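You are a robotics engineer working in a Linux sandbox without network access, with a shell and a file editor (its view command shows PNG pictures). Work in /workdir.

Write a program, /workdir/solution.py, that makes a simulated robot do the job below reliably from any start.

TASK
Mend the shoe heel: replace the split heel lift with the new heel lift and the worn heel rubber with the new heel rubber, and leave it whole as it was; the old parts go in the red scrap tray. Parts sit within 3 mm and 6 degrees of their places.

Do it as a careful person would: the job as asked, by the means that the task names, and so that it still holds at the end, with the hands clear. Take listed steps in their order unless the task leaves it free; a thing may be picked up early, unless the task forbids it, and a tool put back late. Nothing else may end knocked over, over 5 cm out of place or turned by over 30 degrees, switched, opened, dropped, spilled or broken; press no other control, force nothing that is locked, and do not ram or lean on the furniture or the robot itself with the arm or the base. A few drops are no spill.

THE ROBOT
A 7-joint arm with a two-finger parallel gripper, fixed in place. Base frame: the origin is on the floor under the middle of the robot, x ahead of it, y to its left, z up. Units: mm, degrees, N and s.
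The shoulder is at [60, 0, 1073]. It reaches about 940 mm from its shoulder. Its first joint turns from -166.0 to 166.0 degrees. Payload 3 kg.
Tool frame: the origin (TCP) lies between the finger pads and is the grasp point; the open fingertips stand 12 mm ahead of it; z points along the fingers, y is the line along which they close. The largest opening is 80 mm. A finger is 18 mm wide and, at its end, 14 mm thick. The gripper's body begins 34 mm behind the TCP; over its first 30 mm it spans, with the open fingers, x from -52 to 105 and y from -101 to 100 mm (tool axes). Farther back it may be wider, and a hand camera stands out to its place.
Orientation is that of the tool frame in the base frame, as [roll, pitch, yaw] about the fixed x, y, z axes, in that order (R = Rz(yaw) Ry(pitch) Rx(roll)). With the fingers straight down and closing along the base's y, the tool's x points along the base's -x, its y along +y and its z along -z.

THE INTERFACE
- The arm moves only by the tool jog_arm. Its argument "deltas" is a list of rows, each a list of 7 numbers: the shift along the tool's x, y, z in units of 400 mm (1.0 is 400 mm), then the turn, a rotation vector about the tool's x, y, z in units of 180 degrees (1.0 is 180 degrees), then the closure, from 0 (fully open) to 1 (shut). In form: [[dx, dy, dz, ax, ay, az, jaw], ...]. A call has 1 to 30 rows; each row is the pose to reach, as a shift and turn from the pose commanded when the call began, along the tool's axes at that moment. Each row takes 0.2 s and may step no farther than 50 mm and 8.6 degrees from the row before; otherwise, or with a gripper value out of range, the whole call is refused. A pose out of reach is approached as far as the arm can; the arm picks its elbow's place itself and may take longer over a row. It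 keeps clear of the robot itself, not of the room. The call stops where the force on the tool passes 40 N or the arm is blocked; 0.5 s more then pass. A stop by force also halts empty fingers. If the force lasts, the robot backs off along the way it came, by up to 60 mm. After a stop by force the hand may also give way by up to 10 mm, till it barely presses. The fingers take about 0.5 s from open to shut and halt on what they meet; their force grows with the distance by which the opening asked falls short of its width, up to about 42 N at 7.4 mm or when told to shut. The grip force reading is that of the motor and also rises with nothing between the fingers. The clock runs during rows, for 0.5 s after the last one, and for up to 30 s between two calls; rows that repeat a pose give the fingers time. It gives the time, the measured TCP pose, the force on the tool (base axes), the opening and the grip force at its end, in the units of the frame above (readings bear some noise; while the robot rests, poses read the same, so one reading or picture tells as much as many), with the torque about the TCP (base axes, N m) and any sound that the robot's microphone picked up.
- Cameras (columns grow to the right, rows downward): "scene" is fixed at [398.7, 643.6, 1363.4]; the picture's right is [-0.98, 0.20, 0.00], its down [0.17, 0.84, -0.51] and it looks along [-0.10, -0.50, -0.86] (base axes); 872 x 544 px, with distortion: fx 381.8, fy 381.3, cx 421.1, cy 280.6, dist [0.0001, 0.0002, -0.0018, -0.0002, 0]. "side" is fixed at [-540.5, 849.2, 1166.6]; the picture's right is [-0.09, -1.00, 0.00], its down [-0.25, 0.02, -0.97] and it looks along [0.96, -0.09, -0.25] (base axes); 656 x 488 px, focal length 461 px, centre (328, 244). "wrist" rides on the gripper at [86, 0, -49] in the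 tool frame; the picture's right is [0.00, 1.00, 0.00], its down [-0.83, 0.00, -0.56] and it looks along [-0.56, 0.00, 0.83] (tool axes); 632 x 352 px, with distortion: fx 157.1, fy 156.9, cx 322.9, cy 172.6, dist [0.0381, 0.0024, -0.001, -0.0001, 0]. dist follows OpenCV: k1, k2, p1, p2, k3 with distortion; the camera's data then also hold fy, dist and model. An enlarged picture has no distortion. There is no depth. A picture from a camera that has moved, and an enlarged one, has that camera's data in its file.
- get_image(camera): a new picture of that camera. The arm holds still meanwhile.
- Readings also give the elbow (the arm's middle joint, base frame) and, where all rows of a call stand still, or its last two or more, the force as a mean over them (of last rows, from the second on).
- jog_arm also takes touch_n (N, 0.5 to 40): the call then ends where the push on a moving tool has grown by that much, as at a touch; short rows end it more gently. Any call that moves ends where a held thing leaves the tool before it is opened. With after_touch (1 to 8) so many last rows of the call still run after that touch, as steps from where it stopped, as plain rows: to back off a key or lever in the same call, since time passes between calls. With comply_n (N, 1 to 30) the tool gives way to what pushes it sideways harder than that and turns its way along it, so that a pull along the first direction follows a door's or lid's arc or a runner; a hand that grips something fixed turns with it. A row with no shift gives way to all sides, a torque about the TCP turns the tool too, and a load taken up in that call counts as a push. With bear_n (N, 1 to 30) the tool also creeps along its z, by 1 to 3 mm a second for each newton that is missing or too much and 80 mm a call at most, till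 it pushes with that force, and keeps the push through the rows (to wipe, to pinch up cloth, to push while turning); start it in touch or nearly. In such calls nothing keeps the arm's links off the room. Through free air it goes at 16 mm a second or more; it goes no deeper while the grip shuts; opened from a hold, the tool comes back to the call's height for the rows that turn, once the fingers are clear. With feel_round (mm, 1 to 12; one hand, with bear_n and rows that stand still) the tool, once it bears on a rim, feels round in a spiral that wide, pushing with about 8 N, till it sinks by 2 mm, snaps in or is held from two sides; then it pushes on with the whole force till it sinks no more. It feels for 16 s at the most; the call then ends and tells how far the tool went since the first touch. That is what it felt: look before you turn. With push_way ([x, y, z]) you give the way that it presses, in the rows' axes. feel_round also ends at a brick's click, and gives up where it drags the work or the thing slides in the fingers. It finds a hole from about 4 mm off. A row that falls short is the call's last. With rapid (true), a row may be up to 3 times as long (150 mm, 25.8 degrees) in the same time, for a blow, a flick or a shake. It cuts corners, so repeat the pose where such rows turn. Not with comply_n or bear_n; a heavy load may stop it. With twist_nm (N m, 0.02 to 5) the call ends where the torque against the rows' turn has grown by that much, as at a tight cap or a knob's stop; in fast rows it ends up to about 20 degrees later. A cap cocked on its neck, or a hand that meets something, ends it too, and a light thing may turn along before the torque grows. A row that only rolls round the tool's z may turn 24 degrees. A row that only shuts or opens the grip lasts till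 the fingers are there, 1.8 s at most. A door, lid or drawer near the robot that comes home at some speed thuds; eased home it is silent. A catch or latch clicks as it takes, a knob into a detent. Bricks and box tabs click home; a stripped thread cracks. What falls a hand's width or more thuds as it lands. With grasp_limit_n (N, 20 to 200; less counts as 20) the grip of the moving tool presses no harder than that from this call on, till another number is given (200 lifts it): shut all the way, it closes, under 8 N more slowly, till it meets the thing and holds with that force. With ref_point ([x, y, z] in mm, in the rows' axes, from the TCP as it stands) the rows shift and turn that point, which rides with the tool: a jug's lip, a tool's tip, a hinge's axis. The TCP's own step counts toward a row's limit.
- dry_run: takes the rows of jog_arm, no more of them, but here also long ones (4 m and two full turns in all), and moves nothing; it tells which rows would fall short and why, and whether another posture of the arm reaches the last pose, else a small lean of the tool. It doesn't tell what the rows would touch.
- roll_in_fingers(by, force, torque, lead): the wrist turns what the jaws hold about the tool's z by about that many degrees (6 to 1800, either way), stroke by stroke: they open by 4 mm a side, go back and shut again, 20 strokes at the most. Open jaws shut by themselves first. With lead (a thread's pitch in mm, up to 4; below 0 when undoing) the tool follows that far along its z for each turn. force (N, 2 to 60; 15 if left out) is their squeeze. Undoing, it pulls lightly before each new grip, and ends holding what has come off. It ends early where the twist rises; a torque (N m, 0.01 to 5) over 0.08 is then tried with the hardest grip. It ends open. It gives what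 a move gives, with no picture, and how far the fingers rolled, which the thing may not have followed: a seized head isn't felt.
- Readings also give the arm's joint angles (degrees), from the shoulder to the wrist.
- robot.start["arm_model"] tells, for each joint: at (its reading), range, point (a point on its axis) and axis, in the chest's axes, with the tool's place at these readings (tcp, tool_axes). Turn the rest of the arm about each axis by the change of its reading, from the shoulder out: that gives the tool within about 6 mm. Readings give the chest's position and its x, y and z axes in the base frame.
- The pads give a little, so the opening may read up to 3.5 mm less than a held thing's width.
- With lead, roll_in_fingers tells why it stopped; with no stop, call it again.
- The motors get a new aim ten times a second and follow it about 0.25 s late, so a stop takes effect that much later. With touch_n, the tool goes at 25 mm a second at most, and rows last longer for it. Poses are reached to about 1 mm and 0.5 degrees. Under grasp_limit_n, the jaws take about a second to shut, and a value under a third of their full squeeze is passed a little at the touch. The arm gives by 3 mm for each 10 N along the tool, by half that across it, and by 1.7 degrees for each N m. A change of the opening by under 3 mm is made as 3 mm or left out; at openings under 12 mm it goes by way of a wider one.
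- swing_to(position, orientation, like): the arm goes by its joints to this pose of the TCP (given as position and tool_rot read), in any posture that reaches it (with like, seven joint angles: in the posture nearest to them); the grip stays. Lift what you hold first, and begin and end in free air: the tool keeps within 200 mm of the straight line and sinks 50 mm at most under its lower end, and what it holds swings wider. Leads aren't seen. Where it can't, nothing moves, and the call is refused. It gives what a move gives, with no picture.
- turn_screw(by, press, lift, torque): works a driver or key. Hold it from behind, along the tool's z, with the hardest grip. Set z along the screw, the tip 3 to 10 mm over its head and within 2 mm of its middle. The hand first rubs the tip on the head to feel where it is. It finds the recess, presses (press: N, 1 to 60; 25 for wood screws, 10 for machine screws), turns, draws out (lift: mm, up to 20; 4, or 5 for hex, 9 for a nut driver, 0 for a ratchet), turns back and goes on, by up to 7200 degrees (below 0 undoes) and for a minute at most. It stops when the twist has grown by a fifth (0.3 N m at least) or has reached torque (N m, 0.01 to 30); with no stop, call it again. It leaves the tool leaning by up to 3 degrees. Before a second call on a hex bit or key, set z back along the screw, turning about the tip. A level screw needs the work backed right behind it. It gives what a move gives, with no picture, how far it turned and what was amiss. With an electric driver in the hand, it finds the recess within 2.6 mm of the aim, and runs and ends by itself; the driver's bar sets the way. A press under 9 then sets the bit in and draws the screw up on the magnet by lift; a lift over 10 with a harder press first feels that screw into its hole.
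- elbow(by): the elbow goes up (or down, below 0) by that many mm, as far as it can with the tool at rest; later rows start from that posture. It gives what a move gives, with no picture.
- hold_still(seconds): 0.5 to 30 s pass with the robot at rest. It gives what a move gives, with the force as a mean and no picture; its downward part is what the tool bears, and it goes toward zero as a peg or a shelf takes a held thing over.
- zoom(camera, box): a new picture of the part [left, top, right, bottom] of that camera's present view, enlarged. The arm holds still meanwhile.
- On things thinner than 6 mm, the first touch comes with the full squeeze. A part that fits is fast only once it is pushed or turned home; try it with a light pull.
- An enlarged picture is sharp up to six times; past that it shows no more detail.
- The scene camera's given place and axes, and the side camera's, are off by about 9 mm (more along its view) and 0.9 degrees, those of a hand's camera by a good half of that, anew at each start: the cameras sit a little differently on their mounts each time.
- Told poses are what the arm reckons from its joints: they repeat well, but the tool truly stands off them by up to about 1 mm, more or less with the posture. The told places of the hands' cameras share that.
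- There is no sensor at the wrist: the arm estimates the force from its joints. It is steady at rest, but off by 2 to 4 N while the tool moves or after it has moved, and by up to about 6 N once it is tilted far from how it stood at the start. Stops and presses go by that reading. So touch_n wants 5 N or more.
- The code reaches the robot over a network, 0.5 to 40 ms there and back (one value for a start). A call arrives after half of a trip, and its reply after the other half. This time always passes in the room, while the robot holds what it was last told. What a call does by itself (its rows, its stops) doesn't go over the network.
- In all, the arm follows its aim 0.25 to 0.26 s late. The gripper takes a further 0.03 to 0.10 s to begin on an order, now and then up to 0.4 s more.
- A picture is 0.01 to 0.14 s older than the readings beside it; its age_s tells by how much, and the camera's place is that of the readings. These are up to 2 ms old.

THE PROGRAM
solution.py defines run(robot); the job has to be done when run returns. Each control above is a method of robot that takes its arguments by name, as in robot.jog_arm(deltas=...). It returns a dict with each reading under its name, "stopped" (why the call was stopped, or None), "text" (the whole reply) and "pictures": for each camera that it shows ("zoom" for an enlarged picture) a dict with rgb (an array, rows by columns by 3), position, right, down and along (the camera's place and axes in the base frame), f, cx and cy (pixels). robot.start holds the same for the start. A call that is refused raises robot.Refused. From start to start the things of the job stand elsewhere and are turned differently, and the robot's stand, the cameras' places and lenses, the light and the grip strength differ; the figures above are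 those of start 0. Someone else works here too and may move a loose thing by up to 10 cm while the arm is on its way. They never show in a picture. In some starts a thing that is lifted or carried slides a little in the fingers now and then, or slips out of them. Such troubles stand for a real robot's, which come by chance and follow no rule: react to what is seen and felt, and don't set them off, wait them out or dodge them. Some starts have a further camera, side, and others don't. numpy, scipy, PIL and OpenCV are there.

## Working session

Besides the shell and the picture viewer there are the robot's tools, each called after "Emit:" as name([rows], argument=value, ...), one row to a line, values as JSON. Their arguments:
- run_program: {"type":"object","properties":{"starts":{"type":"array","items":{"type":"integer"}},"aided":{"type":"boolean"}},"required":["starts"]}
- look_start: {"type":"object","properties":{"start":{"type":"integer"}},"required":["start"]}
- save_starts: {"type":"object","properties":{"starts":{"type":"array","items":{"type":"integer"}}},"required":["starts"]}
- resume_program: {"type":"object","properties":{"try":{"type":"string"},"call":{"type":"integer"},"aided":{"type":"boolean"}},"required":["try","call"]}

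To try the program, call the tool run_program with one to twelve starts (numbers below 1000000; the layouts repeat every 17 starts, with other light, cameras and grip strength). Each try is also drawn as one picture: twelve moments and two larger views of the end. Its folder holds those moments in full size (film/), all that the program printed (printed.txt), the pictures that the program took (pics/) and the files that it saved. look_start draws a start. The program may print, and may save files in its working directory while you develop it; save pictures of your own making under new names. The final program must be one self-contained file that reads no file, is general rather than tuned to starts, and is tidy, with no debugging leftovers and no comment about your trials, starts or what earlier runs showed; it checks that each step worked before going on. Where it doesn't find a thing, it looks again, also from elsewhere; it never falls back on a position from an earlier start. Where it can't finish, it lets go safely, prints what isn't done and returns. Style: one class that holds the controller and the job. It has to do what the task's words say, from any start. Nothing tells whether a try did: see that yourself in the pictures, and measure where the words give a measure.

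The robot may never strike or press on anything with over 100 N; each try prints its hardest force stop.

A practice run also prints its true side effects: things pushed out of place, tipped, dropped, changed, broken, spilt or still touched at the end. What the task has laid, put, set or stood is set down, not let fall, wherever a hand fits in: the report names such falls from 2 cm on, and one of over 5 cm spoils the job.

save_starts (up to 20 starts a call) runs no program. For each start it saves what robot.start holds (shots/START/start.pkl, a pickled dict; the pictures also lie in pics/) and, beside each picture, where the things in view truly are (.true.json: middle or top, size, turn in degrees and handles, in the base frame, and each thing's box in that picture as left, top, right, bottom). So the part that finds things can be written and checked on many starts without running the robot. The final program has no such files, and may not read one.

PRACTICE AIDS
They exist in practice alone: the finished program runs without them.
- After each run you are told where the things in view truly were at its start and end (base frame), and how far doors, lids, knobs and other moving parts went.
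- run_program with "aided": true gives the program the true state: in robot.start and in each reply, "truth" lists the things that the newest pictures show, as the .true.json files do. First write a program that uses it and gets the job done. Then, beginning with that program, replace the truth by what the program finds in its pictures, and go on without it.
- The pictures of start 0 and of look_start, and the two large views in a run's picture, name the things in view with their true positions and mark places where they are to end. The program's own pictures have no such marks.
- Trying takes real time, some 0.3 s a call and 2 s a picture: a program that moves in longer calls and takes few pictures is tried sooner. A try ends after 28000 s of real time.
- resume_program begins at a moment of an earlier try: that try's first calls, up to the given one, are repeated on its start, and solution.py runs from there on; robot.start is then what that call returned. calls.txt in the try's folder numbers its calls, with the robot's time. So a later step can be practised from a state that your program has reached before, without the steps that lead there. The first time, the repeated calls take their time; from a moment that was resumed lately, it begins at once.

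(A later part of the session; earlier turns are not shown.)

```bash
cd /workdir/dev && cat src/c_eyes.py src/d_plan.py
```

```text
    # Seeing

    def picture(self, camera, box=None):
        """An undistorted picture of a part of a camera's view, or of all of it."""
        rows, columns = self.robot.start['pictures'][camera]['rgb'].shape[:2]
        box = np.clip((0, 0, columns, rows) if box is None else box, [0, 0, 40, 40],
                      [columns - 40, rows - 40, columns, rows])
        return self.robot.zoom(camera=camera, box=[int(edge) for edge in box])['pictures']['zoom']

    def view_of(self, picture):
        return {'rgb': cv2.GaussianBlur(picture['rgb'].astype(np.float32), (0, 0), 0.8),
                'f': picture['f'], 'cx': picture['cx'], 'cy': picture['cy'],
                'tool': camera_pose(picture) @ inv(self.told_mount)}

    def look(self, point=None, radius=None):
        """The hand camera's view of a point's surroundings, or of all that lies ahead of it."""
        lens = self.robot.start['pictures']['wrist']
        if radius is None:
            box = np.tile(lens['rgb'].shape[1::-1], 2) * [0.11, 0, 0.89, 0.78]
        else:
            ahead = apply(inv(self.tool @ self.mount), point)
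            middle, half = project(lens, ahead), radius * lens['f'] / max(ahead[2], 40)
            box = np.r_[middle - half, middle + half]
        return self.view_of(self.picture('wrist', box))

    def camera(self, view):
        return view['tool'] @ self.mount

    def likeness(self, rgb, name):
        """How well colours suit a thing, from 0 to 1."""
        low, high = TINTS[name]
        colour = tint(rgb) - self.mat_tint
        excess = np.maximum(0, np.maximum(low - colour, colour - high)) / (0.06, 0.08, 0.2)
        return np.exp(-(excess ** 2).sum(-1)).astype(np.float32)

    def plan_view(self, view, plane, half, cell):
        """The picture laid onto a plane, with x along the columns, and which cells it covers."""
        axes = [np.arange(-round(h / cell), round(h / cell) + 1) * cell for h in half]
        x, y = np.meshgrid(*axes)
        cells = apply(plane, np.dstack([x, y, 0 * x]))
        points = apply(inv(self.camera(view)), cells)
        pixels = project(view, points)
        image = cv2.GaussianBlur(sample(view['rgb'], pixels), (0, 0), 0.7)
        seen = in_picture(view, pixels) & (points[..., 2] > 1) & ~self.behind_leaflet(view, cells)
        return image, seen, np.dstack([x, y])

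    def behind_leaflet(self, view, points):
        """Which points the leaflet hides; it shows drawings of the parts there."""
        if self.leaflet is None:
            return np.zeros(points.shape[:-1], bool)
        eye, points = apply(inv(self.leaflet), self.camera(view)[:3, 3]), apply(inv(self.leaflet), points)
        crossing = eye + (points - eye) * eye[1] / np.minimum(eye[1] - points[..., 1:2], -1.0)
        return (points[..., 1] > 3) & (abs(crossing[..., 0]) < LEAFLET_HALF + 15)

    def matches(self, view, name, corners, plane, half, cell, yaws, thickness=0.0, count=3):
        """The likeliest poses of a plate whose top lies in a plane, each with its score."""
        eye = apply(inv(plane), self.camera(view)[:3, 3])
        drop = eye[:2] * thickness / max(eye[2] + thickness, 0.4 * norm(eye)) / cell
        radius = int(norm(corners, axis=1).max() / cell + norm(drop)) + 6
        image, seen, grid = self.plan_view(view, plane, np.add(half, radius * cell), cell)
        field = np.dstack([self.likeness(image, name), edge_field(image)]) * seen[..., None]
        shapes = [corners @ flat(yaw=yaw)[:2, :2].T / cell for yaw in yaws]
        scores = np.array([cv2.matchTemplate(field, stencil(shape, drop, radius), cv2.TM_CCORR)
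                           for shape in shapes])
        best, grid = scores.max(0), grid[radius:-radius, radius:-radius]
        found = []
        for _ in range(count):
            row, column = np.unravel_index(best.argmax(), best.shape)
            yaw = yaws[scores[:, row, column].argmax()]
            found.append((best[row, column], plane @ flat(*grid[row, column], 0, yaw)))
            best[norm(grid - grid[row, column], axis=2) < 3.5 * cell] = -1
        return found

    def fit_edges(self, view, edges, guess, slack):
        """Fits a model's edges. Gives its pose, the share of them that was found and those marks."""
        base, values = inv(self.camera(view)) @ guess, np.zeros(6)
        pixel = norm(base[:3, 3]) / view['f']
        for reach in np.minimum((3.0, 2.0, 1.4, 1.0, 0.8), slack[0]):
            place = base @ step(values)
            points, tangents = edges(inv(place)[:3, 3], pixel)
            pixels = project(view, apply(place, points))
            ahead = project(view, apply(place, points + 0.1 * tangents)) - pixels
            normals = ahead[:, ::-1] * [1, -1] / (norm(ahead, axis=1, keepdims=True) + 1e-9)
            marks, found = nearest_edges(view, pixels, normals, max(2.5, reach / pixel))
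            points, marks, normals = points[found], marks[found], normals[found]

            def misses(values):
                return ((project(view, apply(base @ step(values), points)) - marks) * normals).sum(1)

            values = solve(misses, values, slack, max(0.5, 0.25 * reach / pixel))
        close = abs(misses(values)) < max(0.7, 0.3 / pixel)
        return guess @ step(values), close.sum() / len(found), (points[close], marks[close], normals[close])

    def fit(self, view, name, guess, slack, pinned=False):
        """Fits a part. Gives its pose, a score from 0 to 1 for edges and colour, and the marks."""
        place, share, marks = self.fit_edges(view, partial(part_edges, name, pinned), guess, slack)
        face = np.insert(0.75 * rim(outline(name), 3.0)[0], 2, PARTS[name][2], axis=1)
        face = project(view, apply(inv(self.camera(view)) @ place, face))
        return place, share * np.sqrt(self.likeness(sample(view['rgb'], face[None]), name).mean()), marks

    def spot(self, view, name, plane, half, heights=(0,), turn=180, slack=ON_PLANE):
        """The best fit of a part that lies on a plane, or at one of these heights over it."""
        thickness, wide = PARTS[name][2], max(half) > 45
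        yaws = np.arange(-turn, min(turn + 1, 180), 7.5)
        found = []
        for height in heights:
            if wide:
                top = plane @ flat(z=height + thickness / 2)
                found += [(score, place @ flat(z=-thickness / 2)) for score, place in
                          self.matches(view, name, outline(name), top, half, 1.8, yaws)]
            else:
                top = plane @ flat(z=height + thickness)
                found += [(score, place @ flat(z=-thickness)) for score, place in
                          self.matches(view, name, outline(name), top, half, 1.0, yaws, thickness)]
        found.sort(key=lambda match: -match[0])
        if wide:
            pixels = [project(view, (inv(self.camera(view)) @ place)[:3, 3]) for _, place in found]
            places = [place for k, (_, place) in enumerate(found)
                      if sum(norm(pixels[k] - pixel) < 15 for pixel in pixels[:k]) < 2]
            return max((self.spot(view, name, place, (12, 12), turn=7.5, slack=slack)
                        for place in places[:8]), key=lambda fit: fit[1])
        best = max((self.fit(view, name, place, slack) for _, place in found[:3]),
                   key=lambda fit: fit[1])
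        # The stacked layers offer parallel edges, so a middling fit is tried again a little aside.
        for shift in ((4, 0), (-4, 0), (0, 4), (0, -4)) * 2:
            if 0.3 < best[1] < 0.85:
                best = max(best, self.fit(view, name, best[0] @ flat(*shift), slack),
                           key=lambda fit: fit[1])
        return best

    # Keeping clear

    def obstacles(self, *but):
        """What the hand has to keep off: the way into each box's frame, the box and its top."""
        if self.heel is None:
            return []
        things = [(place, part_box(name)) for name, place in self.lying.items() if name not in but]
        if self.tray is not None:
            (x, y), (inner_x, inner_y) = TRAY_OUTER, TRAY_INNER
            walls = (-x, -inner_x, -y, y), (inner_x, x, -y, y), (-x, x, -y, -inner_y), (-x, x, inner_y, y)
            things += [(self.tray, wall + (0, TRAY_RIM, 0)) for wall in walls]
        back, half, thickness, seat = PARTS[self.stack[-1]]
        stack = (-back - 2, 30, -half - 2, half + 2, 0, seat + thickness, half)
        things += [(self.heel, box) for box in SHOE + (stack,)]
        if self.leaflet is not None:
            half = LEAFLET_HALF + 15
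            things.append((self.leaflet, (-half, half, -1, 60, -20, LEAFLET_LENGTH, 0)))
        return [(inv(frame), box, apply(frame, skin([box], 1e3))[:, 2].max()) for frame, box in things]

    def hand_points(self, opening, laden=True):
        """Points on the hand at this opening and on the part that it holds, in the tool's frame."""
        fingers = [(-9, 9, *sorted((side * opening / 2, side * (opening / 2 + thickness))), low, high)
                   for side in (1, -1) for thickness, low, high in FINGER]
        clouds = [self.hand_skin, skin(fingers, 6.0)]
        if laden and self.held:
            clouds.append(apply(self.load, np.insert(rim(outline(self.held), 4.0)[0], 2, 0, axis=1)))
        return np.vstack(clouds)

    def clearance(self, poses, points, obstacles, enough=-np.inf):
        """The least gap, up to 30 mm, to the obstacles at these poses; stops once under enough."""
        least = 30.0
        for tool in poses:
            cloud = apply(tool, points)
            for into, box, top in obstacles:
                near = cloud[cloud[:, 2] < top + least]
                least = min(least, distance(apply(into, near), box)) if len(near) else least
                if least < enough:
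                    return least
        return least

    def bearing(self, tool):
        return heading(tool[:3, 3] - self.shoulder)

    def wrist_turn(self, tool):
        """The tool's yaw from the arm's own bearing, on the branch that the wrist can take."""
        return (heading(tool[:, 1]) + 90 - self.bearing(tool) - 48) % 360 + 48

    def in_reach(self, tool):
        arm = apply(tool, [0, 0, -210]) - self.shoulder
        along = arm @ tool[:3, 2]
        stretch = np.hypot(along, norm(arm - along * tool[:3, 2]) - 88)
        return stretch < 700 and 85 < self.wrist_turn(tool) < 370

    def clear(self, tool, points, obstacles, margin):
        """Whether the hand can go straight down to a pose with this much room to spare."""
        path = [lifted(tool, rise) for rise in (0, 35, 70)]
        return (self.in_reach(path[0]) and self.in_reach(path[-1])
                and self.clearance(path, points, obstacles, margin) >= margin)

    def route(self, start, goal):
        swing = self.wrist_turn(goal) - self.wrist_turn(start) + wrap(self.bearing(goal) - self.bearing(start))
        points, obstacles = self.hand_points(max(self.width, self.opening)), self.obstacles()
        if self.clearance(between(start, goal, 15.0, swing), points, obstacles, 20) >= 20:
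            return between(start, goal, 35.0, swing)
        for level in max(start[2, 3], goal[2, 3]) + np.arange(0, 260, 15):
            first, last = lifted(start, level - start[2, 3]), lifted(goal, level - goal[2, 3])
            if self.clearance(between(first, last, 15.0, swing), points, obstacles, 18) >= 18:
                return between(start, first, 20.0) + between(first, last, 35.0, swing) + between(last, goal, 20.0)
        raise RuntimeError('no clear way for the hand')

    def viewpoint(self, place, height):
        """A clear pose from which the hand camera looks almost straight down on a place, or None."""
        points, obstacles = self.hand_points(OPEN), self.obstacles()
        for back, rise, yaw in itertools.product((55, 10, 100), (0, 40, 80), (0, -45, -90, 45, -135)):
            over = flat(*place[:2, 3], self.heel[2, 3] + height + rise, heading(self.heel[:, 0]) + yaw)
            tool = over @ flat(-back) @ downward(0)
            if self.in_reach(tool) and self.clearance([tool], points, obstacles, 20) >= 20:
                return tool
        return None

    def grasps(self, name, place):
        """Firm ways to take a lying part, the cheapest first: cost, tool pose and opening."""
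        back, half = PARTS[name][:2]
        stances = [(skew, 0) for skew in (0, 6, -6, 12, -12, 18, -18)] + [(0, 12), (6, 12), (-6, 12)]
        ways = []
        for side, (skew, lean), shift in itertools.product((0, 180, 90, -90), stances, (0, 7, -7)):
            turn, across = flat(yaw=side + skew), side % 180 == 0
            if across and abs(skew) > 6 and shift * turn[0, 0] < 0:
                continue  # Askew, the pads would meet the round end.
            sides = (outline(name) @ turn[:2, :2])[:, 1]
            sine, cosine = np.sin(np.radians(lean)), np.cos(np.radians(lean))
            ahead = (balance_point(name) if across else half - back) * turn[0, 0] + shift - 9 * sine
            middle = flat(ahead, (sides.min() + sides.max()) / 2, FINGERTIP * cosine + 9 * sine + 1.2)
            cost = 20 * (side != 0) + 10 * (not across) + 2 * abs(skew) + 2 * lean + 2 * abs(shift)
            ways.append((cost, place @ turn @ middle @ downward(0, lean), min(OPEN, np.ptp(sides) + 18)))
        return sorted(ways, key=lambda way: way[0])

    def plan_grasp(self, name, place):
        """The best clear grasp as the tool's pose and the opening, or None."""
        obstacles, least, best = self.obstacles(name), np.inf, None
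        margin = 5.0 if place[2, 3] < self.heel[2, 3] + 40 else 0.3
        for cost, tool, opening in self.grasps(name, place):
            points = self.hand_points(opening)
            tool = lifted(tool, max(0, self.heel[2, 3] + 0.8 - apply(tool, points)[:, 2].min()))
            if cost < least and self.clear(tool, points, obstacles, margin):
                cost += 8 * max(0, 12 - self.clearance([tool, lifted(tool, 35)], points, obstacles))
                if cost < least:
                    least, best = cost, (tool, opening)
        return best

    def plan_drag(self, name, place, margin, obstacles):
        """Poses that set one open finger on a part and draw it out into the open, or None."""
        points, edge = self.hand_points(OPEN), np.insert(rim(outline(name), 6.0)[0], 2, 3.0, axis=1)
        top = flat(*apply(place, [0, 0, PARTS[name][2]]), heading(place[:, 0]))
        starts, slides, plans = [], [], []
        for lean, side, ahead, yaw in itertools.product((0, 25, -12), (47, -47, 55, -55, 62, -62),
                                                        (0, 8, -8), range(0, 360, 10)):
            tip = top @ flat(yaw=yaw) @ flat(ahead) @ downward(0, lean)
            tool = tip @ flat(9 * np.sign(lean), side, -FINGERTIP)
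            if self.clear(tool, points, obstacles, margin):
                gap = self.clearance([tool, lifted(tool, 35)], points, obstacles)
                starts.append((0.2 * (abs(lean) + abs(side) + abs(ahead)) - min(gap, 15), tool))
        for length, yaw in itertools.product((40, 60, 80, 100), range(0, 360, 15)):
            path = [pose(flat(yaw=yaw)[:3, 0] * way) for way in np.linspace(0, length, 6)[1:]]
            end = path[-1] @ flat(*top[:2, 3], self.heel[2, 3], heading(top[:, 0]))
            if self.room(end) > 15 and self.clearance([k @ place for k in path], edge, obstacles, -2) >= -2:
                far = max(0, norm(end[:2, 3] - self.shoulder[:2]) - 700)
                slides.append((0.3 * (far - norm((end - self.heel)[:2, 3])) - self.room(end), path, end))
        starts = [tool for _, tool in sorted(starts, key=lambda start: start[0])[:60]]
        for _, path, end in sorted(slides, key=lambda slide: slide[0]):
            for tool in starts:
                if (self.in_reach(path[-1] @ tool)
                        and self.clearance([k @ tool for k in path], points, obstacles, margin) >= margin):
                    plans.append((tool, path[-1] @ tool))
                    if self.plan_grasp(name, end):
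                        return plans[-1]
                    break
        return plans[0] if plans else None

    def room(self, place):
        """How far the bare mat reaches round a place."""
        column, row = np.round((inv(self.heel) @ place)[:2, 3] / MAP_CELL + np.divide(MAP_HALF, MAP_CELL))
        inside = 0 <= row < self.free.shape[0] and 0 <= column < self.free.shape[1]
        return self.rooms[int(row), int(column)] if inside else 0.0

    def placing(self, place):
        """The tool's pose that lays the held part at a place."""
        up = self.load[:3, 2] * -np.sign(self.load[2, 2])
        tool = downward(0, np.clip(np.degrees(np.arctan2(up[0], -up[2])), -10, 35))
        part, lowest = tool @ self.load, apply(tool, self.hand_points(self.width))[:, 2].min()
        return place @ inv(flat(*part[:2, 3], lowest, heading(part[:, 0]))) @ tool

    def mountable(self):
        """Whether the held part lies in the fingers so that the hand can bring it to its seat."""
        tool, obstacles = self.heel @ flat(z=PARTS[self.held][3]) @ inv(self.load), self.obstacles()
        return (tool[2, 2] < -0.75 and self.clear(tool, self.hand_skin, obstacles, 4)
                and self.clear(tool, self.hand_points(self.width + 14, laden=False), obstacles, 0.3)
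                and self.clear(tool, self.hand_points(self.width, laden=False), obstacles, 0.3))

    def plan_parking(self):
        """A place on the bare mat for the held part, from which it is easy to take again."""
        laying, taking = self.placing(np.eye(4)), self.grasps(self.held, np.eye(4))[0][1]
        points, obstacles = self.hand_points(OPEN), self.obstacles()
        empty = self.hand_points(OPEN, laden=False)
        spots = []
        for x, y in itertools.product(*(np.arange(-half, half, 15) for half in MAP_HALF)):
            room = self.room(self.heel @ flat(x, y))
            others = [norm((self.heel @ flat(x, y) - place)[:2, 3]) for place in self.lying.values()]
            cost = 0.1 * np.hypot(x, y) + max(0, 70 - room) + max(0, 105 - min(others, default=105))
            if room > 42:
                spots += [(cost + 0.1 * abs(yaw), x, y, yaw) for yaw in (0, -45, -90, -135, -180, 45)]
        for margin, (_, *spot) in itertools.product((18, 10), sorted(spots)):
            place = self.heel @ flat(*spot[:2], 0, spot[2])
            if (self.clear(place @ laying, points, obstacles, margin)
                    and self.clear(place @ taking, empty, obstacles, margin)):
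                return place
        raise RuntimeError('no free place on the mat')

    def plan_scrapping(self):
        """A place in the tray for the held part, as far as may be from the middle or the other part."""
        laying, points = self.placing(np.eye(4)), self.hand_points(self.width + RELEASE)
        other = next(filter(self.scrapped, self.lying), None)
        shun = (inv(self.tray) @ self.lying[other])[1, 3] if other else 0.0
        spots = sorted(itertools.product(range(-15, 16, 5), range(-48, 49, 3), range(-90, 46, 15)),
                       key=lambda spot: 0.3 * abs(spot[0]) + 0.02 * abs(spot[2]) - abs(spot[1] - shun))
        turn = heading(self.heel[:, 0]) - heading(self.tray[:, 0])
        for margin, but in ((4.5, None), (3, None), (1.5, None), (3, other), (0, other)):
            obstacles = self.obstacles(but)
            for x, y, yaw in spots:
                place = self.tray @ flat(x, y, TRAY_FLOOR, turn + yaw)
                if self.clear(place @ laying, points, obstacles, margin):
                    return place
        raise RuntimeError('no room in the tray')

    def scrapped(self, name):
        return name in self.lying and (abs((inv(self.tray) @ self.lying[name])[:2, 3]) < TRAY_INNER).all()
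```

```bash
cd /workdir/dev && cat src/e_job.py
```

```text
    # Finding things

    def find_bench(self):
        """A rough point on the bench, under the red tray, and a hand camera's view that shows it."""
        bearing = self.bearing(self.home)
        if self.tool is not self.home:
            self.rise(max(0, self.home[2, 3] - self.tool[2, 3]))
            self.travel(self.home)
        seen = red_patches(self.picture('scene'))
        for shift, yaw in ((0, 0), (120, 50), (-120, 100), (120, 150), (-120, 200)):
            if yaw:
                aside = flat(yaw=bearing)[:3, 1] * shift
                self.travel(pose(self.home[:3, 3] + aside) @ downward(bearing + 100 + yaw))
            picture = self.picture('wrist')
            patches = red_patches(picture)
            pairs = [(*tray_between(patch, other), patch) for patch in patches for other in seen]
            misfit, point, patch = min(pairs, key=lambda pair: pair[0], default=(np.inf, None, None))
            if misfit < 2.5:
                self.mat_tint = patch['round']
                return point, self.view_of(picture)
            seen += patches
        raise RuntimeError('the red tray is not in sight')

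    def mat_middle(self, view, near):
        """The middle of the mat as far as a view shows it; takes the mat's colour from there."""
        image, seen, grid = self.plan_view(view, pose(near), (700, 700), 6)
        green = tint(image)[..., 0] < self.mat_tint[0] + 0.05
        mat = ((self.likeness(image, 'mat') > 0.8) & green & seen).astype(np.uint8)
        count, labels = cv2.connectedComponents(cv2.morphologyEx(mat, cv2.MORPH_CLOSE, np.ones((3, 3))))
        close = (norm(grid, axis=2) < 250) & (mat > 0)
        sizes = np.bincount(labels[close], minlength=count)
        if sizes.max() < 50:
            return near
        cells = (labels == sizes.argmax()) & (mat > 0)
        self.mat_tint = np.median(tint(image[cells & close]), axis=0)
        return near + [*grid[cells].mean(0), 0]

    def find_heel(self):
        """Finds the worn rubber from high over the mat, and then again from over the rubber."""
        middle, view = self.find_bench()
        seat, heights = PARTS[WORN][3], range(-45, 46, 15)
        for turn in (180, 180, 220, 140):
            middle = self.mat_middle(view, middle)
            over = pose(middle) @ flat(yaw=self.bearing(pose(middle)) + turn)
            self.travel(over @ flat(20, 0, 290) @ downward(0))
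            view = self.look()
            self.mat_middle(view, middle)
            place, score, _ = self.spot(view, WORN, over @ flat(z=seat), (190, 330), heights, slack=LEVEL)
            if score < 0.5:
                continue
            self.travel(pose([*place[:2, 3], middle[2] + 290], over[:3, :3]) @ flat(-20) @ downward(0))
            place, score, _ = self.spot(self.look(place[:3, 3], 80), WORN, place, (35, 35),
                                        range(-30, 31, 10), 7.5, LEVEL)
            if score > 0.65 and abs(place[2, 3] - seat - middle[2]) < 60:
                self.heel = flat(*place[:2, 3], place[2, 3] - seat, heading(place[:, 0]))
                return
        raise RuntimeError('the heel is not in sight')

    def calibrate(self):
        """Finds the hand camera's true mount and the heel's place from several views and a touch."""
        worn, sightings = self.heel @ flat(z=PARTS[WORN][3]), []
        seen = worn
        for yaw, back, height in ((-90, 0, 190), (-45, 40, 175), (0, 0, 165), (45, 0, 170), (0, 45, 165)):
            tool = self.heel @ flat(z=height, yaw=yaw) @ flat(-back) @ downward(0)
            if self.in_reach(tool):
                self.travel(tool)
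                view = self.look(seen[:3, 3], 58)
                place, score, marks = self.spot(view, WORN, seen, (35, 35), range(-24, 25, 6), 0, LEVEL)
                if score > 0.7:
                    seen = place
                    sightings.append((view, marks))
        if len(sightings) < 4:
            raise RuntimeError('the heel does not show clearly')

        def mount(values):
            return pose(values[:3]) @ self.mount @ step([0, 0, 0, *values[3:6]])

        def misses(values):
            return np.concatenate([
                ((project(view, apply(inv(view['tool'] @ mount(values)) @ worn @ step(values[6:]), points))
                  - marks) * normals).sum(1) for view, (points, marks, normals) in sightings])

        values = np.zeros(12)
        for scale in (20, 5, 1.5):
            values = solve(misses, values, [15, 15, 15, 0.5, 0.5, 0.5, 30, 30, 30, 0.1, 0.1, 10], scale)
        if np.median(abs(misses(values))) > 1.0:
            raise RuntimeError('the views of the heel disagree')
        worn, self.mount = worn @ step(values[6:]), mount(values)
        self.heel = flat(*worn[:2, 3], worn[2, 3] - PARTS[WORN][3], heading(worn[:, 0]))
        error = self.feel_top(17, 25) - sum(PARTS[WORN][2:])
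        self.heel, self.mount = lifted(self.heel, error), lifted(self.mount, -error)
        self.rise(35)
        self.grip(OPEN)

    def feel_top(self, ahead, doubt):
        """Touches the heel with shut fingers till two touches agree; gives its height there."""
        self.grip(0)
        top = self.heel @ flat(ahead, 0, sum(PARTS[self.stack[-1]][2:]) + FINGERTIP) @ downward(0)
        self.move(lifted(top, doubt + 5))
        heights = []
        for pace in (3.0, 1.0, 1.0, 1.0):
            if self.move(lifted(top, -doubt - 8), pace, touch_n=9):
                break
            heights.append(self.tool[2, 3] - FINGERTIP - 0.2 - self.heel[2, 3])
            if len(heights) > 1 and abs(heights[-1] - heights[-2]) < 0.8:
                return heights[-1]
            self.move(lifted(top, self.tool[2, 3] + 5 - top[2, 3]))
        raise RuntimeError('the heel is not felt where it is seen')

    def survey(self):
        """Looks over the bench from three places for the leaflet, the tray, the parts and bare mat."""
        views = []
        for x, y, yaw in ((250, -20, 0), (90, 0, 0), (-100, -20, -90)):
            self.travel(self.heel @ flat(x, y, 270) @ downward(yaw))
            views.append(self.look())
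        self.leaflet = None
        away = self.heel @ flat(yaw=180 * ((self.heel[:3, 3] - self.shoulder) @ self.heel[:3, 1] < 0))
        score, strip = max((self.matches(view, 'leaflet', rectangle(LEAFLET_HALF, 10), away @ flat(0, 140),
                                         (250, 90), 2.0, np.arange(-20, 21), count=1)[0] for view in views),
                           key=lambda match: match[0])
        if score > 0.4:
            self.leaflet = strip @ step([0, -10, 0, -LEAFLET_LEAN, 0, 0])
        self.free = False
        for view in views:
            image, seen, _ = self.plan_view(view, self.heel, MAP_HALF, MAP_CELL)
            self.free = self.free | (seen & (self.likeness(image, 'mat') > 0.3))
        self.mark_free(self.free, self.free)
        if not any(self.see_tray(view, self.heel, MAP_HALF) for view in views):
            raise RuntimeError('the red tray is not in sight')
        for name in (NEW_LIFT, NEW_RUBBER):
            if name not in self.stack and name != self.held:
                self.see_part(views, name, self.heel, MAP_HALF)

    def cells_round(self, place, radius):
        x, y = np.meshgrid(*(np.arange(-half, half + 1, MAP_CELL) for half in MAP_HALF))
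        return norm(np.dstack([x, y]) - (inv(self.heel) @ place)[:2, 3], axis=2) < radius

    def mark_free(self, cells, free):
        self.free = np.where(cells, free, self.free)
        bare = cv2.morphologyEx(self.free.astype(np.uint8), cv2.MORPH_CLOSE, np.ones((3, 3)))
        self.rooms = cv2.distanceTransform(bare, cv2.DIST_L2, 5) * MAP_CELL

    def see_tray(self, view, near, half):
        shape, rim_plane = rectangle(*TRAY_OUTER), near @ flat(z=TRAY_RIM)
        top = self.matches(view, 'tray', shape, rim_plane, half, 4.0, np.arange(-90, 90, 5), count=1)[0][1]
        score, top = self.matches(view, 'tray', shape, top, (20, 20), 1.2, np.arange(-6, 6.1), 20.0, 1)[0]
        if score > 0.9:
            self.tray = top @ flat(z=-TRAY_RIM)
        return score > 0.9

    def see_part(self, views, name, near, half, heights=(0,), slack=ON_PLANE):
        place, score, _ = max((self.spot(view, name, near, half, heights, slack=slack) for view in views),
                              key=lambda fit: fit[1])
        if score > 0.6:
            self.lying[name] = place
        return score > 0.6

    def find_tray(self):
        """Measures where the tray stands; gives the view of it."""
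        for _ in range(2):
            view = self.look_down_on(self.tray, 190, 140)
            if self.see_tray(view, self.tray, (130, 130)):
                return view
            self.survey()
        raise RuntimeError('the red tray does not show clearly')

    def find_part(self, name):
        """Looks for a missing part, first where it was last and then all over the bench."""
        spots = [self.heel @ flat(x, y) for x, y in ((-110, -50), (-40, 70), (60, -100), (-250, -30),
                                                     (130, 70), (220, -90), (340, -20), (-400, 0))]
        last = self.missing.get(name, spots[0])
        x, y, z = (inv(self.heel) @ last)[:3, 3]
        over_shoe = -70 < x < 240 and abs(y) < 70 and z > 70
        if over_shoe and self.find_on_shoe(name):
            return
        for spot in [last] + sorted(spots, key=lambda spot: norm((spot - last)[:2, 3])):
            spot = flat(*spot[:2, 3], self.heel[2, 3], heading(self.heel[:, 0]))
            if self.viewpoint(spot, 190) is None:
                continue
            view = self.look_down_on(spot, 190)
            if self.see_part([view], name, spot, (190, 190), (0, 8)):
                for other, place in self.lying.items():  # Its neighbours may have been pushed.
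                    if other != name and norm((place - self.lying[name])[:2, 3]) < 130:
                        self.see_part([view], other, place, (60, 60))
                return
        if over_shoe or not self.find_on_shoe(name):
            raise RuntimeError(f'the {name} is not in sight')

    def find_on_shoe(self, name):
        """Looks for a part that has dropped onto the pins or lies on the shoe."""
        view, top = self.look_at_heel(), sum(PARTS[self.stack[-1]][2:])
        if top == PARTS[name][3] and self.uppermost(view, [name, self.stack[-1]])[0] == name:
            self.stack.append(name)
            return True
        middle = self.heel @ flat(80)
        self.travel(self.heel @ flat(z=210) @ downward(0))
        return self.see_part([self.look(apply(middle, [0, 0, 100]), 130)], name, middle, (120, 50),
                             (86, 96, 106, 116), LOOSE)

    def look_down_on(self, place, height, radius=None):
        tool = self.viewpoint(place, height)
        if tool is None:
            raise RuntimeError('no pose to look from')
        self.travel(tool)
        return self.look(place[:3, 3], radius)

    def look_at_heel(self):
        self.travel(self.heel @ flat(-42, 0, 165) @ downward(0))
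        return self.look(apply(self.heel, [0, 0, sum(PARTS[self.stack[-1]][2:])]), 45)

    def uppermost(self, view, names):
        """Which of these parts the view shows on top and in its seat, and its pose; or two Nones."""
        fits = [(name, *self.fit(view, name, self.heel @ flat(x, y, PARTS[name][3]), SEATED, pinned=True))
                for name in names for x, y in ((0, 0), (1, 0), (-1, 0), (0, 0.7), (0, -0.7))]
        name, place, score, _ = max(fits, key=lambda fit: fit[2])
        return (name, place) if score > 0.7 else (None, None)

    # Handling parts

    def check_load(self):
        """Measures how the held part lies in the fingers."""
        name = self.held
        view = self.look(apply(self.tool @ self.load, [0, 0, 4]), 42)
        tool = view['tool']
        if name == NEW_RUBBER:  # The grip squashes it, so it is measured along a stretched y.
            breadth = np.ptp(outline(name) @ self.load[1, :2]) - 0.4
            view['tool'] = tool @ np.diag([1, np.clip(breadth / self.width, 1, 1.1), 1, 1])
        best, score, _ = self.fit(view, name, tool @ self.load, LOOSE)
        score += 0.12  # The known pose stands unless another one fits clearly better.
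        for tilt in (0, 12, -12, 25, -25, 40, -40, 55, -55):
            plane = tool @ flat(z=9) @ step([0, 0, 0, 0, tilt, 0]) @ flat(z=-9) @ self.load
            other, other_score, _ = self.spot(view, name, plane, (18, 12), (-5, 0, 5), 30, LOOSE)
            if other_score > score:
                best, score = other, other_score
            if score > 0.77:
                break
        if score > 0.55:
            self.load = inv(tool) @ best
        return score > 0.55

    def forget(self, name):
        """Notes that a part is not where it was taken to be."""
        if name in self.stack:
            self.stack.remove(name)
            self.missing[name] = self.heel @ flat(z=PARTS[name][3])
        else:
            self.missing[name] = self.lying.pop(name)

    def close_on(self, name, place):
        self.grip(0)
        self.forget(name)
        self.held, self.load = name, inv(self.tool) @ place
        if self.width < 2 * PARTS[name][1] - 6:
            self.lost()

    def pull_off(self, name):
        """Draws the uppermost part off the pins."""
        shown, place = self.uppermost(self.look_at_heel(), self.stack[-2:])
        if shown != name:
            return self.forget(name)
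        seat = flat(*place[:2, 3], self.heel[2, 3] + PARTS[name][3], heading(place[:, 0]))
        tool = seat @ flat(balance_point(name), 0, FINGERTIP + 1.8) @ downward(0)
        self.grip(2 * PARTS[name][1] + 16)
        self.move(lifted(tool, self.aim[2, 3] - tool[2, 3]), 25.0)
        self.move(lifted(tool, 14))
        if self.feel_to(tool, exact=True) > 2.5:
            raise RuntimeError(f'the fingers do not get round the {name}')
        self.close_on(name, seat)
        if not (self.rise(8, 2.0) and self.rise(PIN_TOP + 12 - PARTS[name][3], 5.0)):
            self.held = None
            self.stack.append(name)
            self.grip(self.width + 14)
            raise RuntimeError(f'the {name} does not come off')

    def drag_out(self, name):
        """Draws a part that the fingers cannot get round into the open with one fingertip."""
        self.look_again(name, self.look_down_on(self.lying[name], 150, 55))
        place = self.lying[name]
        plan = (self.plan_drag(name, place, 5, self.obstacles(name))
                or self.plan_drag(name, place, 2, self.obstacles(name))
                or self.plan_drag(name, place, 2, self.obstacles(*self.lying)))
        if plan is None:
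            self.forget(name)
            raise RuntimeError(f'the hand cannot get at the {name}')
        start, end = plan
        self.grip(OPEN)
        self.travel(lifted(start, 70))
        self.forget(name)
        if self.feel_to(lifted(start, 12), 5.0) < 3:
            self.feel_to(lifted(start, -12), 1.0)
            depth = self.tool[2, 3] - start[2, 3] - 4
            self.move(lifted(start, depth), 2.0)
            self.move(lifted(end, depth), 4.0)
            self.missing[name] = end @ inv(start) @ place
        self.rise(70)

    def look_again(self, name, view):
        """Measures a lying part, which may lean on something, from near by; False if it is gone."""
        place = self.lying[name]
        now, score, _ = self.spot(view, name, place, (15, 15), turn=7.5)
        if score < 0.85:
            other, other_score, _ = self.spot(view, name, place, (15, 15), (-6, 0, 6), 15, LOOSE)
            if other_score > score + 0.12:
                now, score = other, other_score
        if score > 0.5:
            self.lying[name] = now
        return score > 0.5

    def pick_up(self, name):
        """Takes a loose part, unless it turns out to lie elsewhere or has to be drawn out first."""
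        place = self.lying[name]
        plan = self.plan_grasp(name, place)
        if plan is None:
            return self.drag_out(name)
        tool, opening = plan
        self.grip(opening)
        self.travel(lifted(tool, 70))
        if not self.look_again(name, self.look(place[:3, 3], 55)):
            return self.forget(name)
        now = self.lying[name]
        if abs(six_of(inv(place) @ now)).max() > 3.5:
            return
        tool = now @ inv(place) @ tool
        if self.feel_to(lifted(tool, 12), 5.0) > 3 or self.feel_to(tool) > 2.5:
            self.rise(70)
            return self.forget(name)
        self.mark_free(self.cells_round(now, 45), True)
        self.close_on(name, now)
        self.move(lifted(tool, HOVER), 8.0)
        self.check_load()

    def locate(self, name):
        if name not in (self.held, *self.stack, *self.lying):
            self.find_part(name)

    def take(self, name):
        """Gets a part into the fingers from wherever it is."""
        for _ in range(6):
            self.locate(name)
            if name in self.stack:
                self.pull_off(name)
            elif name in self.lying:
                self.pick_up(name)
            if self.held == name:
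                return
        raise RuntimeError(f'the {name} could not be picked up')

    def set_down(self, place, spare):
        """Lays the held part at a place and opens the fingers by spare mm."""
        self.travel(lifted(self.placing(place), HOVER))
        self.check_load()
        tool = self.placing(place)
        self.move(lifted(tool, HOVER), 10.0)
        if self.feel_to(lifted(tool, 14), 5.0) > 3:
            raise RuntimeError(f'something is in the way of the {self.held}')
        self.feel_to(lifted(tool, -1.5), 1.5)
        name, self.held = self.held, None
        self.lying[name] = place
        self.grip(self.width + spare)
        self.rise(70)

    def park(self, name):
        """Puts a part on a bare piece of the mat, turned so that it is easy to take."""
        self.take(name)
        for _ in range(4):
            place = self.plan_parking()
            view = self.look_down_on(place, 85, 75)
            image, seen, _ = self.plan_view(view, self.heel, MAP_HALF, MAP_CELL)
            self.mark_free(seen & self.cells_round(place, 48), self.likeness(image, 'mat') > 0.1)
            if self.room(place) > 38:
                return self.set_down(place, 14)
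        raise RuntimeError('no free place on the mat')

    def carry_to_tray(self):
        """Brings the held part along the near side of the shoe, low over the mat."""
        x, _, z = (inv(self.heel) @ self.tool)[:3, 3]
        for x, z in ((x, z), ((inv(self.heel) @ self.tray)[0, 3] - 105, HOVER + 20)):
            tool = self.heel @ flat(x, -120, z) @ downward(-90)
            if self.clear(tool, self.hand_points(self.width), self.obstacles(), 18):
                self.travel(tool)

    def scrap(self, name):
        """Lays a part in the tray, unless it is there already, and sees that it lies there."""
        self.locate(name)
        if not self.scrapped(name):
            self.find_tray()
            self.take(name)
            self.carry_to_tray()
            self.set_down(self.plan_scrapping(), RELEASE)
        view = self.find_tray()
        floor = self.tray @ flat(z=TRAY_FLOOR)
        if not (self.see_part([view], name, floor, TRAY_OUTER)
                or self.see_part([view], name, floor, TRAY_OUTER, (4, 12), LOOSE)):
            self.forget(name)
            self.find_part(name)
        if not self.scrapped(name):
            raise RuntimeError(f'the {name} is not in the tray')

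    def take_to_mount(self, name):
        for _ in range(4):
            self.take(name)
            if self.mountable():
                return
            self.park(name)
        raise RuntimeError(f'the {name} does not lie right in the fingers')

    def put_on(self, name):
        """Threads a part onto the pins, down to its seat."""
        pins, share, _ = self.fit_edges(self.look_at_heel(), pin_edges, self.heel, FIXED)
        pins, seat = pins if share > 0.5 else self.heel, PARTS[name][3]
        self.take_to_mount(name)

        def at(height):
            return pins @ flat(z=height) @ inv(self.load)

        def height():
            return (inv(pins) @ self.tool @ self.load)[2, 3]

        self.travel(at(PIN_TOP + 28))
        self.move(at(PIN_TOP + 11), 5.0, rest=3)
        if not (self.check_load() and self.mountable()):
            self.park(name)
            raise RuntimeError(f'the {name} has shifted in the fingers')
        self.move(at(PIN_TOP + 6), 3.0, exact=True)
        self.move(at(PIN_TOP + 2.5), 2.0, exact=True)
        self.feel_to(at(PIN_TOP - 5), 1.0, exact=True)
        if height() < PIN_TOP - 2.8:
            self.feel_to(lifted(self.aim, seat - 1.5 - height()), 2.0, 12.0)
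        if height() > seat + 2.2:
            self.follow([self.aim], rest=4, bear_n=12, feel_round=2.5, push_way=(-self.aim[2, :3]).tolist())
        if height() > seat + 2.2:
            self.rise(PIN_TOP + 20 - height(), 4.0)
            raise RuntimeError(f'the {name} does not go down to its seat')
        self.held = None
        self.stack.append(name)
        self.grip(self.width + 14)
        self.rise(PIN_TOP + 25 - seat)

    def refit(self, name):
        """Puts a part on the heel, unless it is there already, and sees that it sits in its seat."""
        if name not in self.stack:
            self.put_on(name)
        if self.uppermost(self.look_at_heel(), self.stack[-2:])[0] != name:
            self.forget(name)
            raise RuntimeError(f'the {name} is not in its seat')

    def press_home(self):
        """Presses the rubber down with shut fingers till it snaps onto the pins."""
        def home():
            return self.snapped or self.tool[2, 3] - FINGERTIP - self.heel[2, 3] < RUBBER_TOP + 0.6

        self.feel_top(0, 4)
        self.follow([self.aim], rest=10, bear_n=PRESS_FORCE)
        if not home():
            self.move(lifted(self.tool, -2.5), 0.5, exact=True, rest=3)
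        done = home()
        self.rise(45)
        self.grip(OPEN)
        if not done:
            raise RuntimeError(f'the {NEW_RUBBER} is not home')

    def make_handy(self, name):
        """Moves a loose part into the open if the hand cannot take it squarely where it lies."""
        self.locate(name)
        if name in self.lying:
            _, tool, opening = self.grasps(name, self.lying[name])[0]
            if self.clear(tool, self.hand_points(opening), self.obstacles(name), 12):
                return
        self.park(name)

    # The job

    def back_off(self):
        """Brings the hand straight up into free air."""
        if not self.held:
            self.grip(self.opening)
        if self.heel is not None:
            self.rise(max(10, self.heel[2, 3] + 165 - self.tool[2, 3]))
        if not self.held:
            self.grip(OPEN)

    def attempt(self, action, *parts):
        """Does a step, starting it afresh from free air when it goes wrong; False if it never works."""
        for again in range(6):
            try:
                if again:
                    self.back_off()
                action(*parts)
                return True
            except (RuntimeError, self.robot.Refused) as trouble:
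                print(f'Trouble: {trouble}.')
        return False

    def let_go(self):
        """Sets down what the hand still holds, right below it if nowhere else, and clears off."""
        if self.held and not self.attempt(self.park, self.held) and self.held:
            self.feel_to(lifted(self.aim, self.heel[2, 3] + FINGERTIP - self.aim[2, 3]), 2.0)
            self.held, self.opening = None, min(OPEN, self.width + 14)
        self.back_off()

    def get_bearings(self):
        self.heel = None
        self.find_heel()
        self.calibrate()

    def mend(self):
        steps = [('find the heel', self.get_bearings), ('look over the bench', self.survey),
                 ('scrap the', self.scrap, WORN), ('set aside the', self.park, SMALL),
                 ('set aside the', self.park, RED), ('scrap the', self.scrap, SPLIT),
                 ('put on the', self.refit, NEW_LIFT), ('lay out the', self.make_handy, NEW_RUBBER),
                 ('put back the', self.refit, RED), ('put back the', self.refit, SMALL),
                 ('put on the', self.refit, NEW_RUBBER), ('press the rubber home', self.press_home),
                 ('check the', self.scrap, WORN), ('check the', self.scrap, SPLIT),
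                 ('check the', self.refit, NEW_RUBBER)]
        undone = []
        for index, (_, action, *parts) in enumerate(steps):
            if not self.attempt(action, *parts):
                self.attempt(self.let_go)
                if action != self.scrap or parts[0] in self.stack:
                    undone += steps[index:]
                    break
                undone.append(steps[index])
        self.attempt(self.rise, 80, 25.0)
        if undone:
            print('Not done:', '; '.join(' '.join([words, *parts]) for words, _, *parts in undone))
        else:
            print('The heel is mended and the old parts are in the tray.')


def run(robot):
    HeelMender(robot).mend()
```

```bash
cd /workdir/dev && cat ed.py && awk 'length > 105 {print FILENAME": "FNR": "length": "$0}' src/*.py
```

```text
class F:
    def __init__(s,n): s.p='/workdir/dev/src/'+n+'.py'; s.s=open(s.p).read()
    def rep(s,a,b):
        assert s.s.count(a)==1,(s.s.count(a),a); s.s=s.s.replace(a,b); return s
    def cut(s,a,b,new):
        i=s.s.index(a); j=s.s.index(b,i+1); s.s=s.s[:i]+new+s.s[j:]; return s
    def save(s): open(s.p,'w').write(s.s)
src/a_head.py: 141: 109:     return (np.hypot(np.maximum(across, 0), np.maximum(up, 0)) + np.minimum(np.maximum(across, up), 0)).min()
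src/a_head.py: 264: 109:     count, labels, stats, centres = cv2.connectedComponentsWithStats((colour[..., 0] > 0.9).astype(np.uint8))
src/a_head.py: 285: 108:     return misfit, (first['eye'] + ranges[0] * first['ray'] + second['eye'] + ranges[1] * second['ray']) / 2
src/a_head.py: 299: 106:     hull = cv2.convexHull(np.round((np.vstack([corners, corners + drop]) + radius) * 16).astype(np.int32))
src/c_eyes.py: 51: 106:         eye, points = apply(inv(self.leaflet), self.camera(view)[:3, 3]), apply(inv(self.leaflet), points)
src/c_eyes.py: 92: 108:         return guess @ step(values), close.sum() / len(found), (points[close], marks[close], normals[close])
src/d_plan.py: 10: 106:             walls = (-x, -inner_x, -y, y), (inner_x, x, -y, y), (-x, x, -y, -inner_y), (-x, x, inner_y, y)
src/d_plan.py: 61: 111:         swing = self.wrist_turn(goal) - self.wrist_turn(start) + wrap(self.bearing(goal) - self.bearing(start))
src/d_plan.py: 68: 114:                 return between(start, first, 20.0) + between(first, last, 35.0, swing) + between(last, goal, 20.0)
src/d_plan.py: 126: 108:             if self.room(end) > 15 and self.clearance([k @ place for k in path], edge, obstacles, -2) >= -2:
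src/d_plan.py: 133: 107:                         and self.clearance([k @ tool for k in path], points, obstacles, margin) >= margin):
src/d_plan.py: 142: 106:         column, row = np.round((inv(self.heel) @ place)[:2, 3] / MAP_CELL + np.divide(MAP_HALF, MAP_CELL))
src/d_plan.py: 196: 106:         return name in self.lying and (abs((inv(self.tray) @ self.lying[name])[:2, 3]) < TRAY_INNER).all()
src/e_job.py: 48: 106:             place, score, _ = self.spot(view, WORN, over @ flat(z=seat), (190, 330), heights, slack=LEVEL)
src/e_job.py: 63: 106:         for yaw, back, height in ((-90, 0, 190), (-45, 40, 175), (0, 0, 165), (45, 0, 170), (0, 45, 165)):
src/e_job.py: 80: 107:                 ((project(view, apply(inv(view['tool'] @ mount(values)) @ worn @ step(values[6:]), points))
src/e_job.py: 118: 107:         score, strip = max((self.matches(view, 'leaflet', rectangle(LEAFLET_HALF, 10), away @ flat(0, 140),
src/e_job.py: 119: 108:                                          (250, 90), 2.0, np.arange(-20, 21), count=1)[0] for view in views),
src/e_job.py: 145: 107:         top = self.matches(view, 'tray', shape, rim_plane, half, 4.0, np.arange(-90, 90, 5), count=1)[0][1]
src/e_job.py: 146: 106:         score, top = self.matches(view, 'tray', shape, top, (20, 20), 1.2, np.arange(-6, 6.1), 20.0, 1)[0]
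src/e_job.py: 152: 106:         place, score, _ = max((self.spot(view, name, near, half, heights, slack=slack) for view in views),
src/e_job.py: 213: 106:         fits = [(name, *self.fit(view, name, self.heel @ flat(x, y, PARTS[name][3]), SEATED, pinned=True))
src/e_job.py: 430: 108:             self.follow([self.aim], rest=4, bear_n=12, feel_round=2.5, push_way=(-self.aim[2, :3]).tolist())
```

```bash
cd /workdir/dev && cat judge.py; cat wrap.py; ls /workdir; ls /workdir/runs 2>/dev/null | tail
```

```text
import sys,glob,re,numpy as np
for d in sorted(sum([glob.glob('/workdir/runs/%s*'%a) for a in sys.argv[1:]],[])):
    try: L=open(d+'/log.txt').read()
    except Exception: continue
    print(d.split('/')[-1],'| parks',L.count('PARK '),'drags',L.count('DRAG_OUT'),'finds',L.count('FIND_PART'),'|',re.findall(r'heard: (\w+)',L),set(re.findall(r'!! (.*)',L)),re.findall(r'cpu (\d+)',L))
    for n in re.findall(r'\n +load (\[.*\])',L):
        v=np.array(eval(n))
        if (abs(v)>[2,1,1.6,1.5,1.5,2]).any(): print('    load',n)


# ---- dev wrapper
import pickle, time, traceback, sys
_FUZZ = FUZZRATE; _RNG = np.random.default_rng()
_LOG = open('log.txt', 'w'); _VIEWS = []; _M = []
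def _p(*a): print(*a, file=_LOG, flush=True)
def _r(x, n=1): return np.round(np.asarray(x, float), n).tolist()
def _rel(P):
    m = _M[0]
    if P is None: return None
    Q = inv(m.heel) @ P if m.heel is not None else P
    return '(%.1f %.1f %.1f y%.1f p%.1f r%.1f)' % (*Q[:3, 3], heading(Q[:, 0]), np.degrees(np.arcsin(Q[2, 0])), np.degrees(np.arcsin(Q[2, 1])))
def _fmt(x):
    if isinstance(x, np.ndarray) and x.shape == (4, 4): return _rel(x)
    if isinstance(x, dict): return 'v%s' % x.get('id')
    if isinstance(x, (tuple, list)): return '[' + ' '.join(_fmt(y) for y in x if not (isinstance(y, tuple) and len(y) == 3 and isinstance(y[0], np.ndarray))) + ']'
    if isinstance(x, (float, np.floating)): return '%.2f' % x
    if isinstance(x, np.ndarray): return str(_r(x))[:20]
    return getattr(x, '__name__', str(x))[:20]
_depth = [0]; _inner = [0]
def _trace(name, quiet=False):
    f = getattr(HeelMender, name)
    def g(self, *a, **k):
        if quiet:
            _inner[0] += 1; t = time.process_time()
            try: r = f(self, *a, **k)
            finally: _inner[0] -= 1
            if not _inner[0]:
                _p(' ' * _depth[0] + name, ' '.join(_fmt(x) for x in a[:3]), '->', _fmt(r), '%.1fs' % (time.process_time() - t))
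                if name in ('fit', 'spot'): a[0].setdefault('fits', []).append((a[1], r[0], r[1], self.mount, k.get('pinned', False), self.mat_tint))
                if name == 'uppermost' and r[0]: a[0].setdefault('fits', []).append((r[0], r[1], 1, self.mount, True, self.mat_tint))
                if name == 'matches': a[0].setdefault('polys', []).append((a[2], r[0][1], r[0][0], self.mount))
            return r
        _p(' ' * _depth[0] + name.upper(), ' '.join(_fmt(x) for x in a)); _depth[0] += 1
        try: return f(self, *a, **k)
        except RuntimeError as e: _p(' ' * _depth[0] + '!! ' + str(e)); raise
        finally:
            _depth[0] -= 1
            if name == 'calibrate': _p('heel', _r(self.heel[:3, 3], 2), heading(self.heel[:, 0]), 'mount', _r(self.mount[:3, 3] - self.told_mount[:3, 3]), _r(six_of(inv(self.told_mount) @ self.mount)[3:], 2), 'mat', _r(self.mat_tint, 2))
            if name == 'check_load' and self.held: _p(' ' * _depth[0] + ' load', _r(six_of(flat(balance_point(self.held), 0, FINGERTIP + 1.5) @ downward(0) @ self.load)))
    g.__name__ = name
    setattr(HeelMender, name, g)
for _n in 'fit uppermost fit_edges spot matches plan_grasp plan_drag plan_parking plan_scrapping'.split(): _trace(_n, True)
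for _n in ('find_heel calibrate feel_top survey find_tray find_part find_on_shoe let_go check_load pull_off drag_out pick_up set_down park scrap put_on refit press_home make_handy back_off ' + globals().get('_MORE', '')).split(): _trace(_n)
_vo = HeelMender.view_of
def _view_of(self, picture):
    v = _vo(self, picture); v['id'] = len(_VIEWS); v['raw'] = picture['rgb']; v['heel'] = self.heel; v['held'] = self.held; v['load'] = self.load; v['call'] = self.robot.n; _VIEWS.append(v); return v
HeelMender.view_of = _view_of
class _Spy:
    def __init__(s, robot): s.r = robot; s.start = robot.start; s.Refused = robot.Refused; s.n = 0
    def zoom(s, **k):
        s.n += 1; r = s.r.zoom(**k)
        ch = ['%s %s' % (o['name'].replace(' heel', ''), _rel(flat(*o.get('centre', o.get('top')), o['yaw'])) + ('tilt%s' % o['tilt'] if o.get('tilt') else '')) for o in r.get('truth') or [] if s.changed(o)]
        if ch: _p(' ' * _depth[0] + '  truth', *ch)
        return r
    T = {}; drops = 0
    def changed(s, o):
        key = (o['name'], 'centre' in o); v = (o.get('centre', o.get('top')), o['yaw']); c = s.T.get(key) != v; s.T[key] = v; return c
    def jog_arm(s, **k):
        s.n += 1; m = _M[0]; drop = False
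        if _FUZZ and m.held and 'bear_n' not in k and s.drops < 5 and (inv(m.heel) @ m.tool)[2, 3] > 40:
            for i in range(len(k['deltas']) + 2):
                if _RNG.random() < _FUZZ:
                    i = min(i, len(k['deltas']) - 1); d = k['deltas']; jaw = 1 - min(80, m.width + 10) / 80
                    k['deltas'] = d[:i] + [r[:6] + [jaw] for r in (d[i:i + 3] + d[-1:] * 3)[:3]]; drop = True; s.drops += 1; break
        r = s.r.jog_arm(**k)
        if drop: r['stopped'] = 'the held thing left the tool'; r['text'] += '\nFUZZ DROP'
        P = pose(r['position'], Rotation.from_euler('xyz', r['tool_rot'], degrees=True).as_matrix())
        extra = [l for l in r['text'].split('\n') if not l.startswith(('stops so far', 't:', 'position', 'tool_rot', 'ft_force', 'moment', 'width', 'gripper_force', 'joint', 'elbow', 'chest', 'mean force'))]
        _p(' ' * _depth[0] + '  #%d t%.0f n%d' % (s.n, r['t'], len(k['deltas'])), *['%s=%s' % (a[0], b) for a, b in k.items() if a not in ('deltas', 'grasp_limit_n')], _rel(P), 'F', r['ft_force'], 'w', r['width'], 'g', r['gripper_force'], ' '.join(extra).replace('the force on the tool changed by as much as was asked', 'touch').split('; the commanded pose')[0][:150])
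        return r
def run(robot):
    t = time.process_time()
    try:
        m = HeelMender(_Spy(robot)); _M.append(m); m.mend()
    except Exception: _p(traceback.format_exc()); print(traceback.format_exc()[-600:])
    finally:
        for v in _VIEWS: v.pop('rgb', None)
        pickle.dump(_VIEWS, open('views.pkl', 'wb')); _p('cpu', time.process_time() - t)
dev
pics
runs
shots
solution.py
start0
v
014_start37
014_start4
014_start40
014_start41
015_start40
015_start43
015_start48
015_start50
015_start53
015_start56
```

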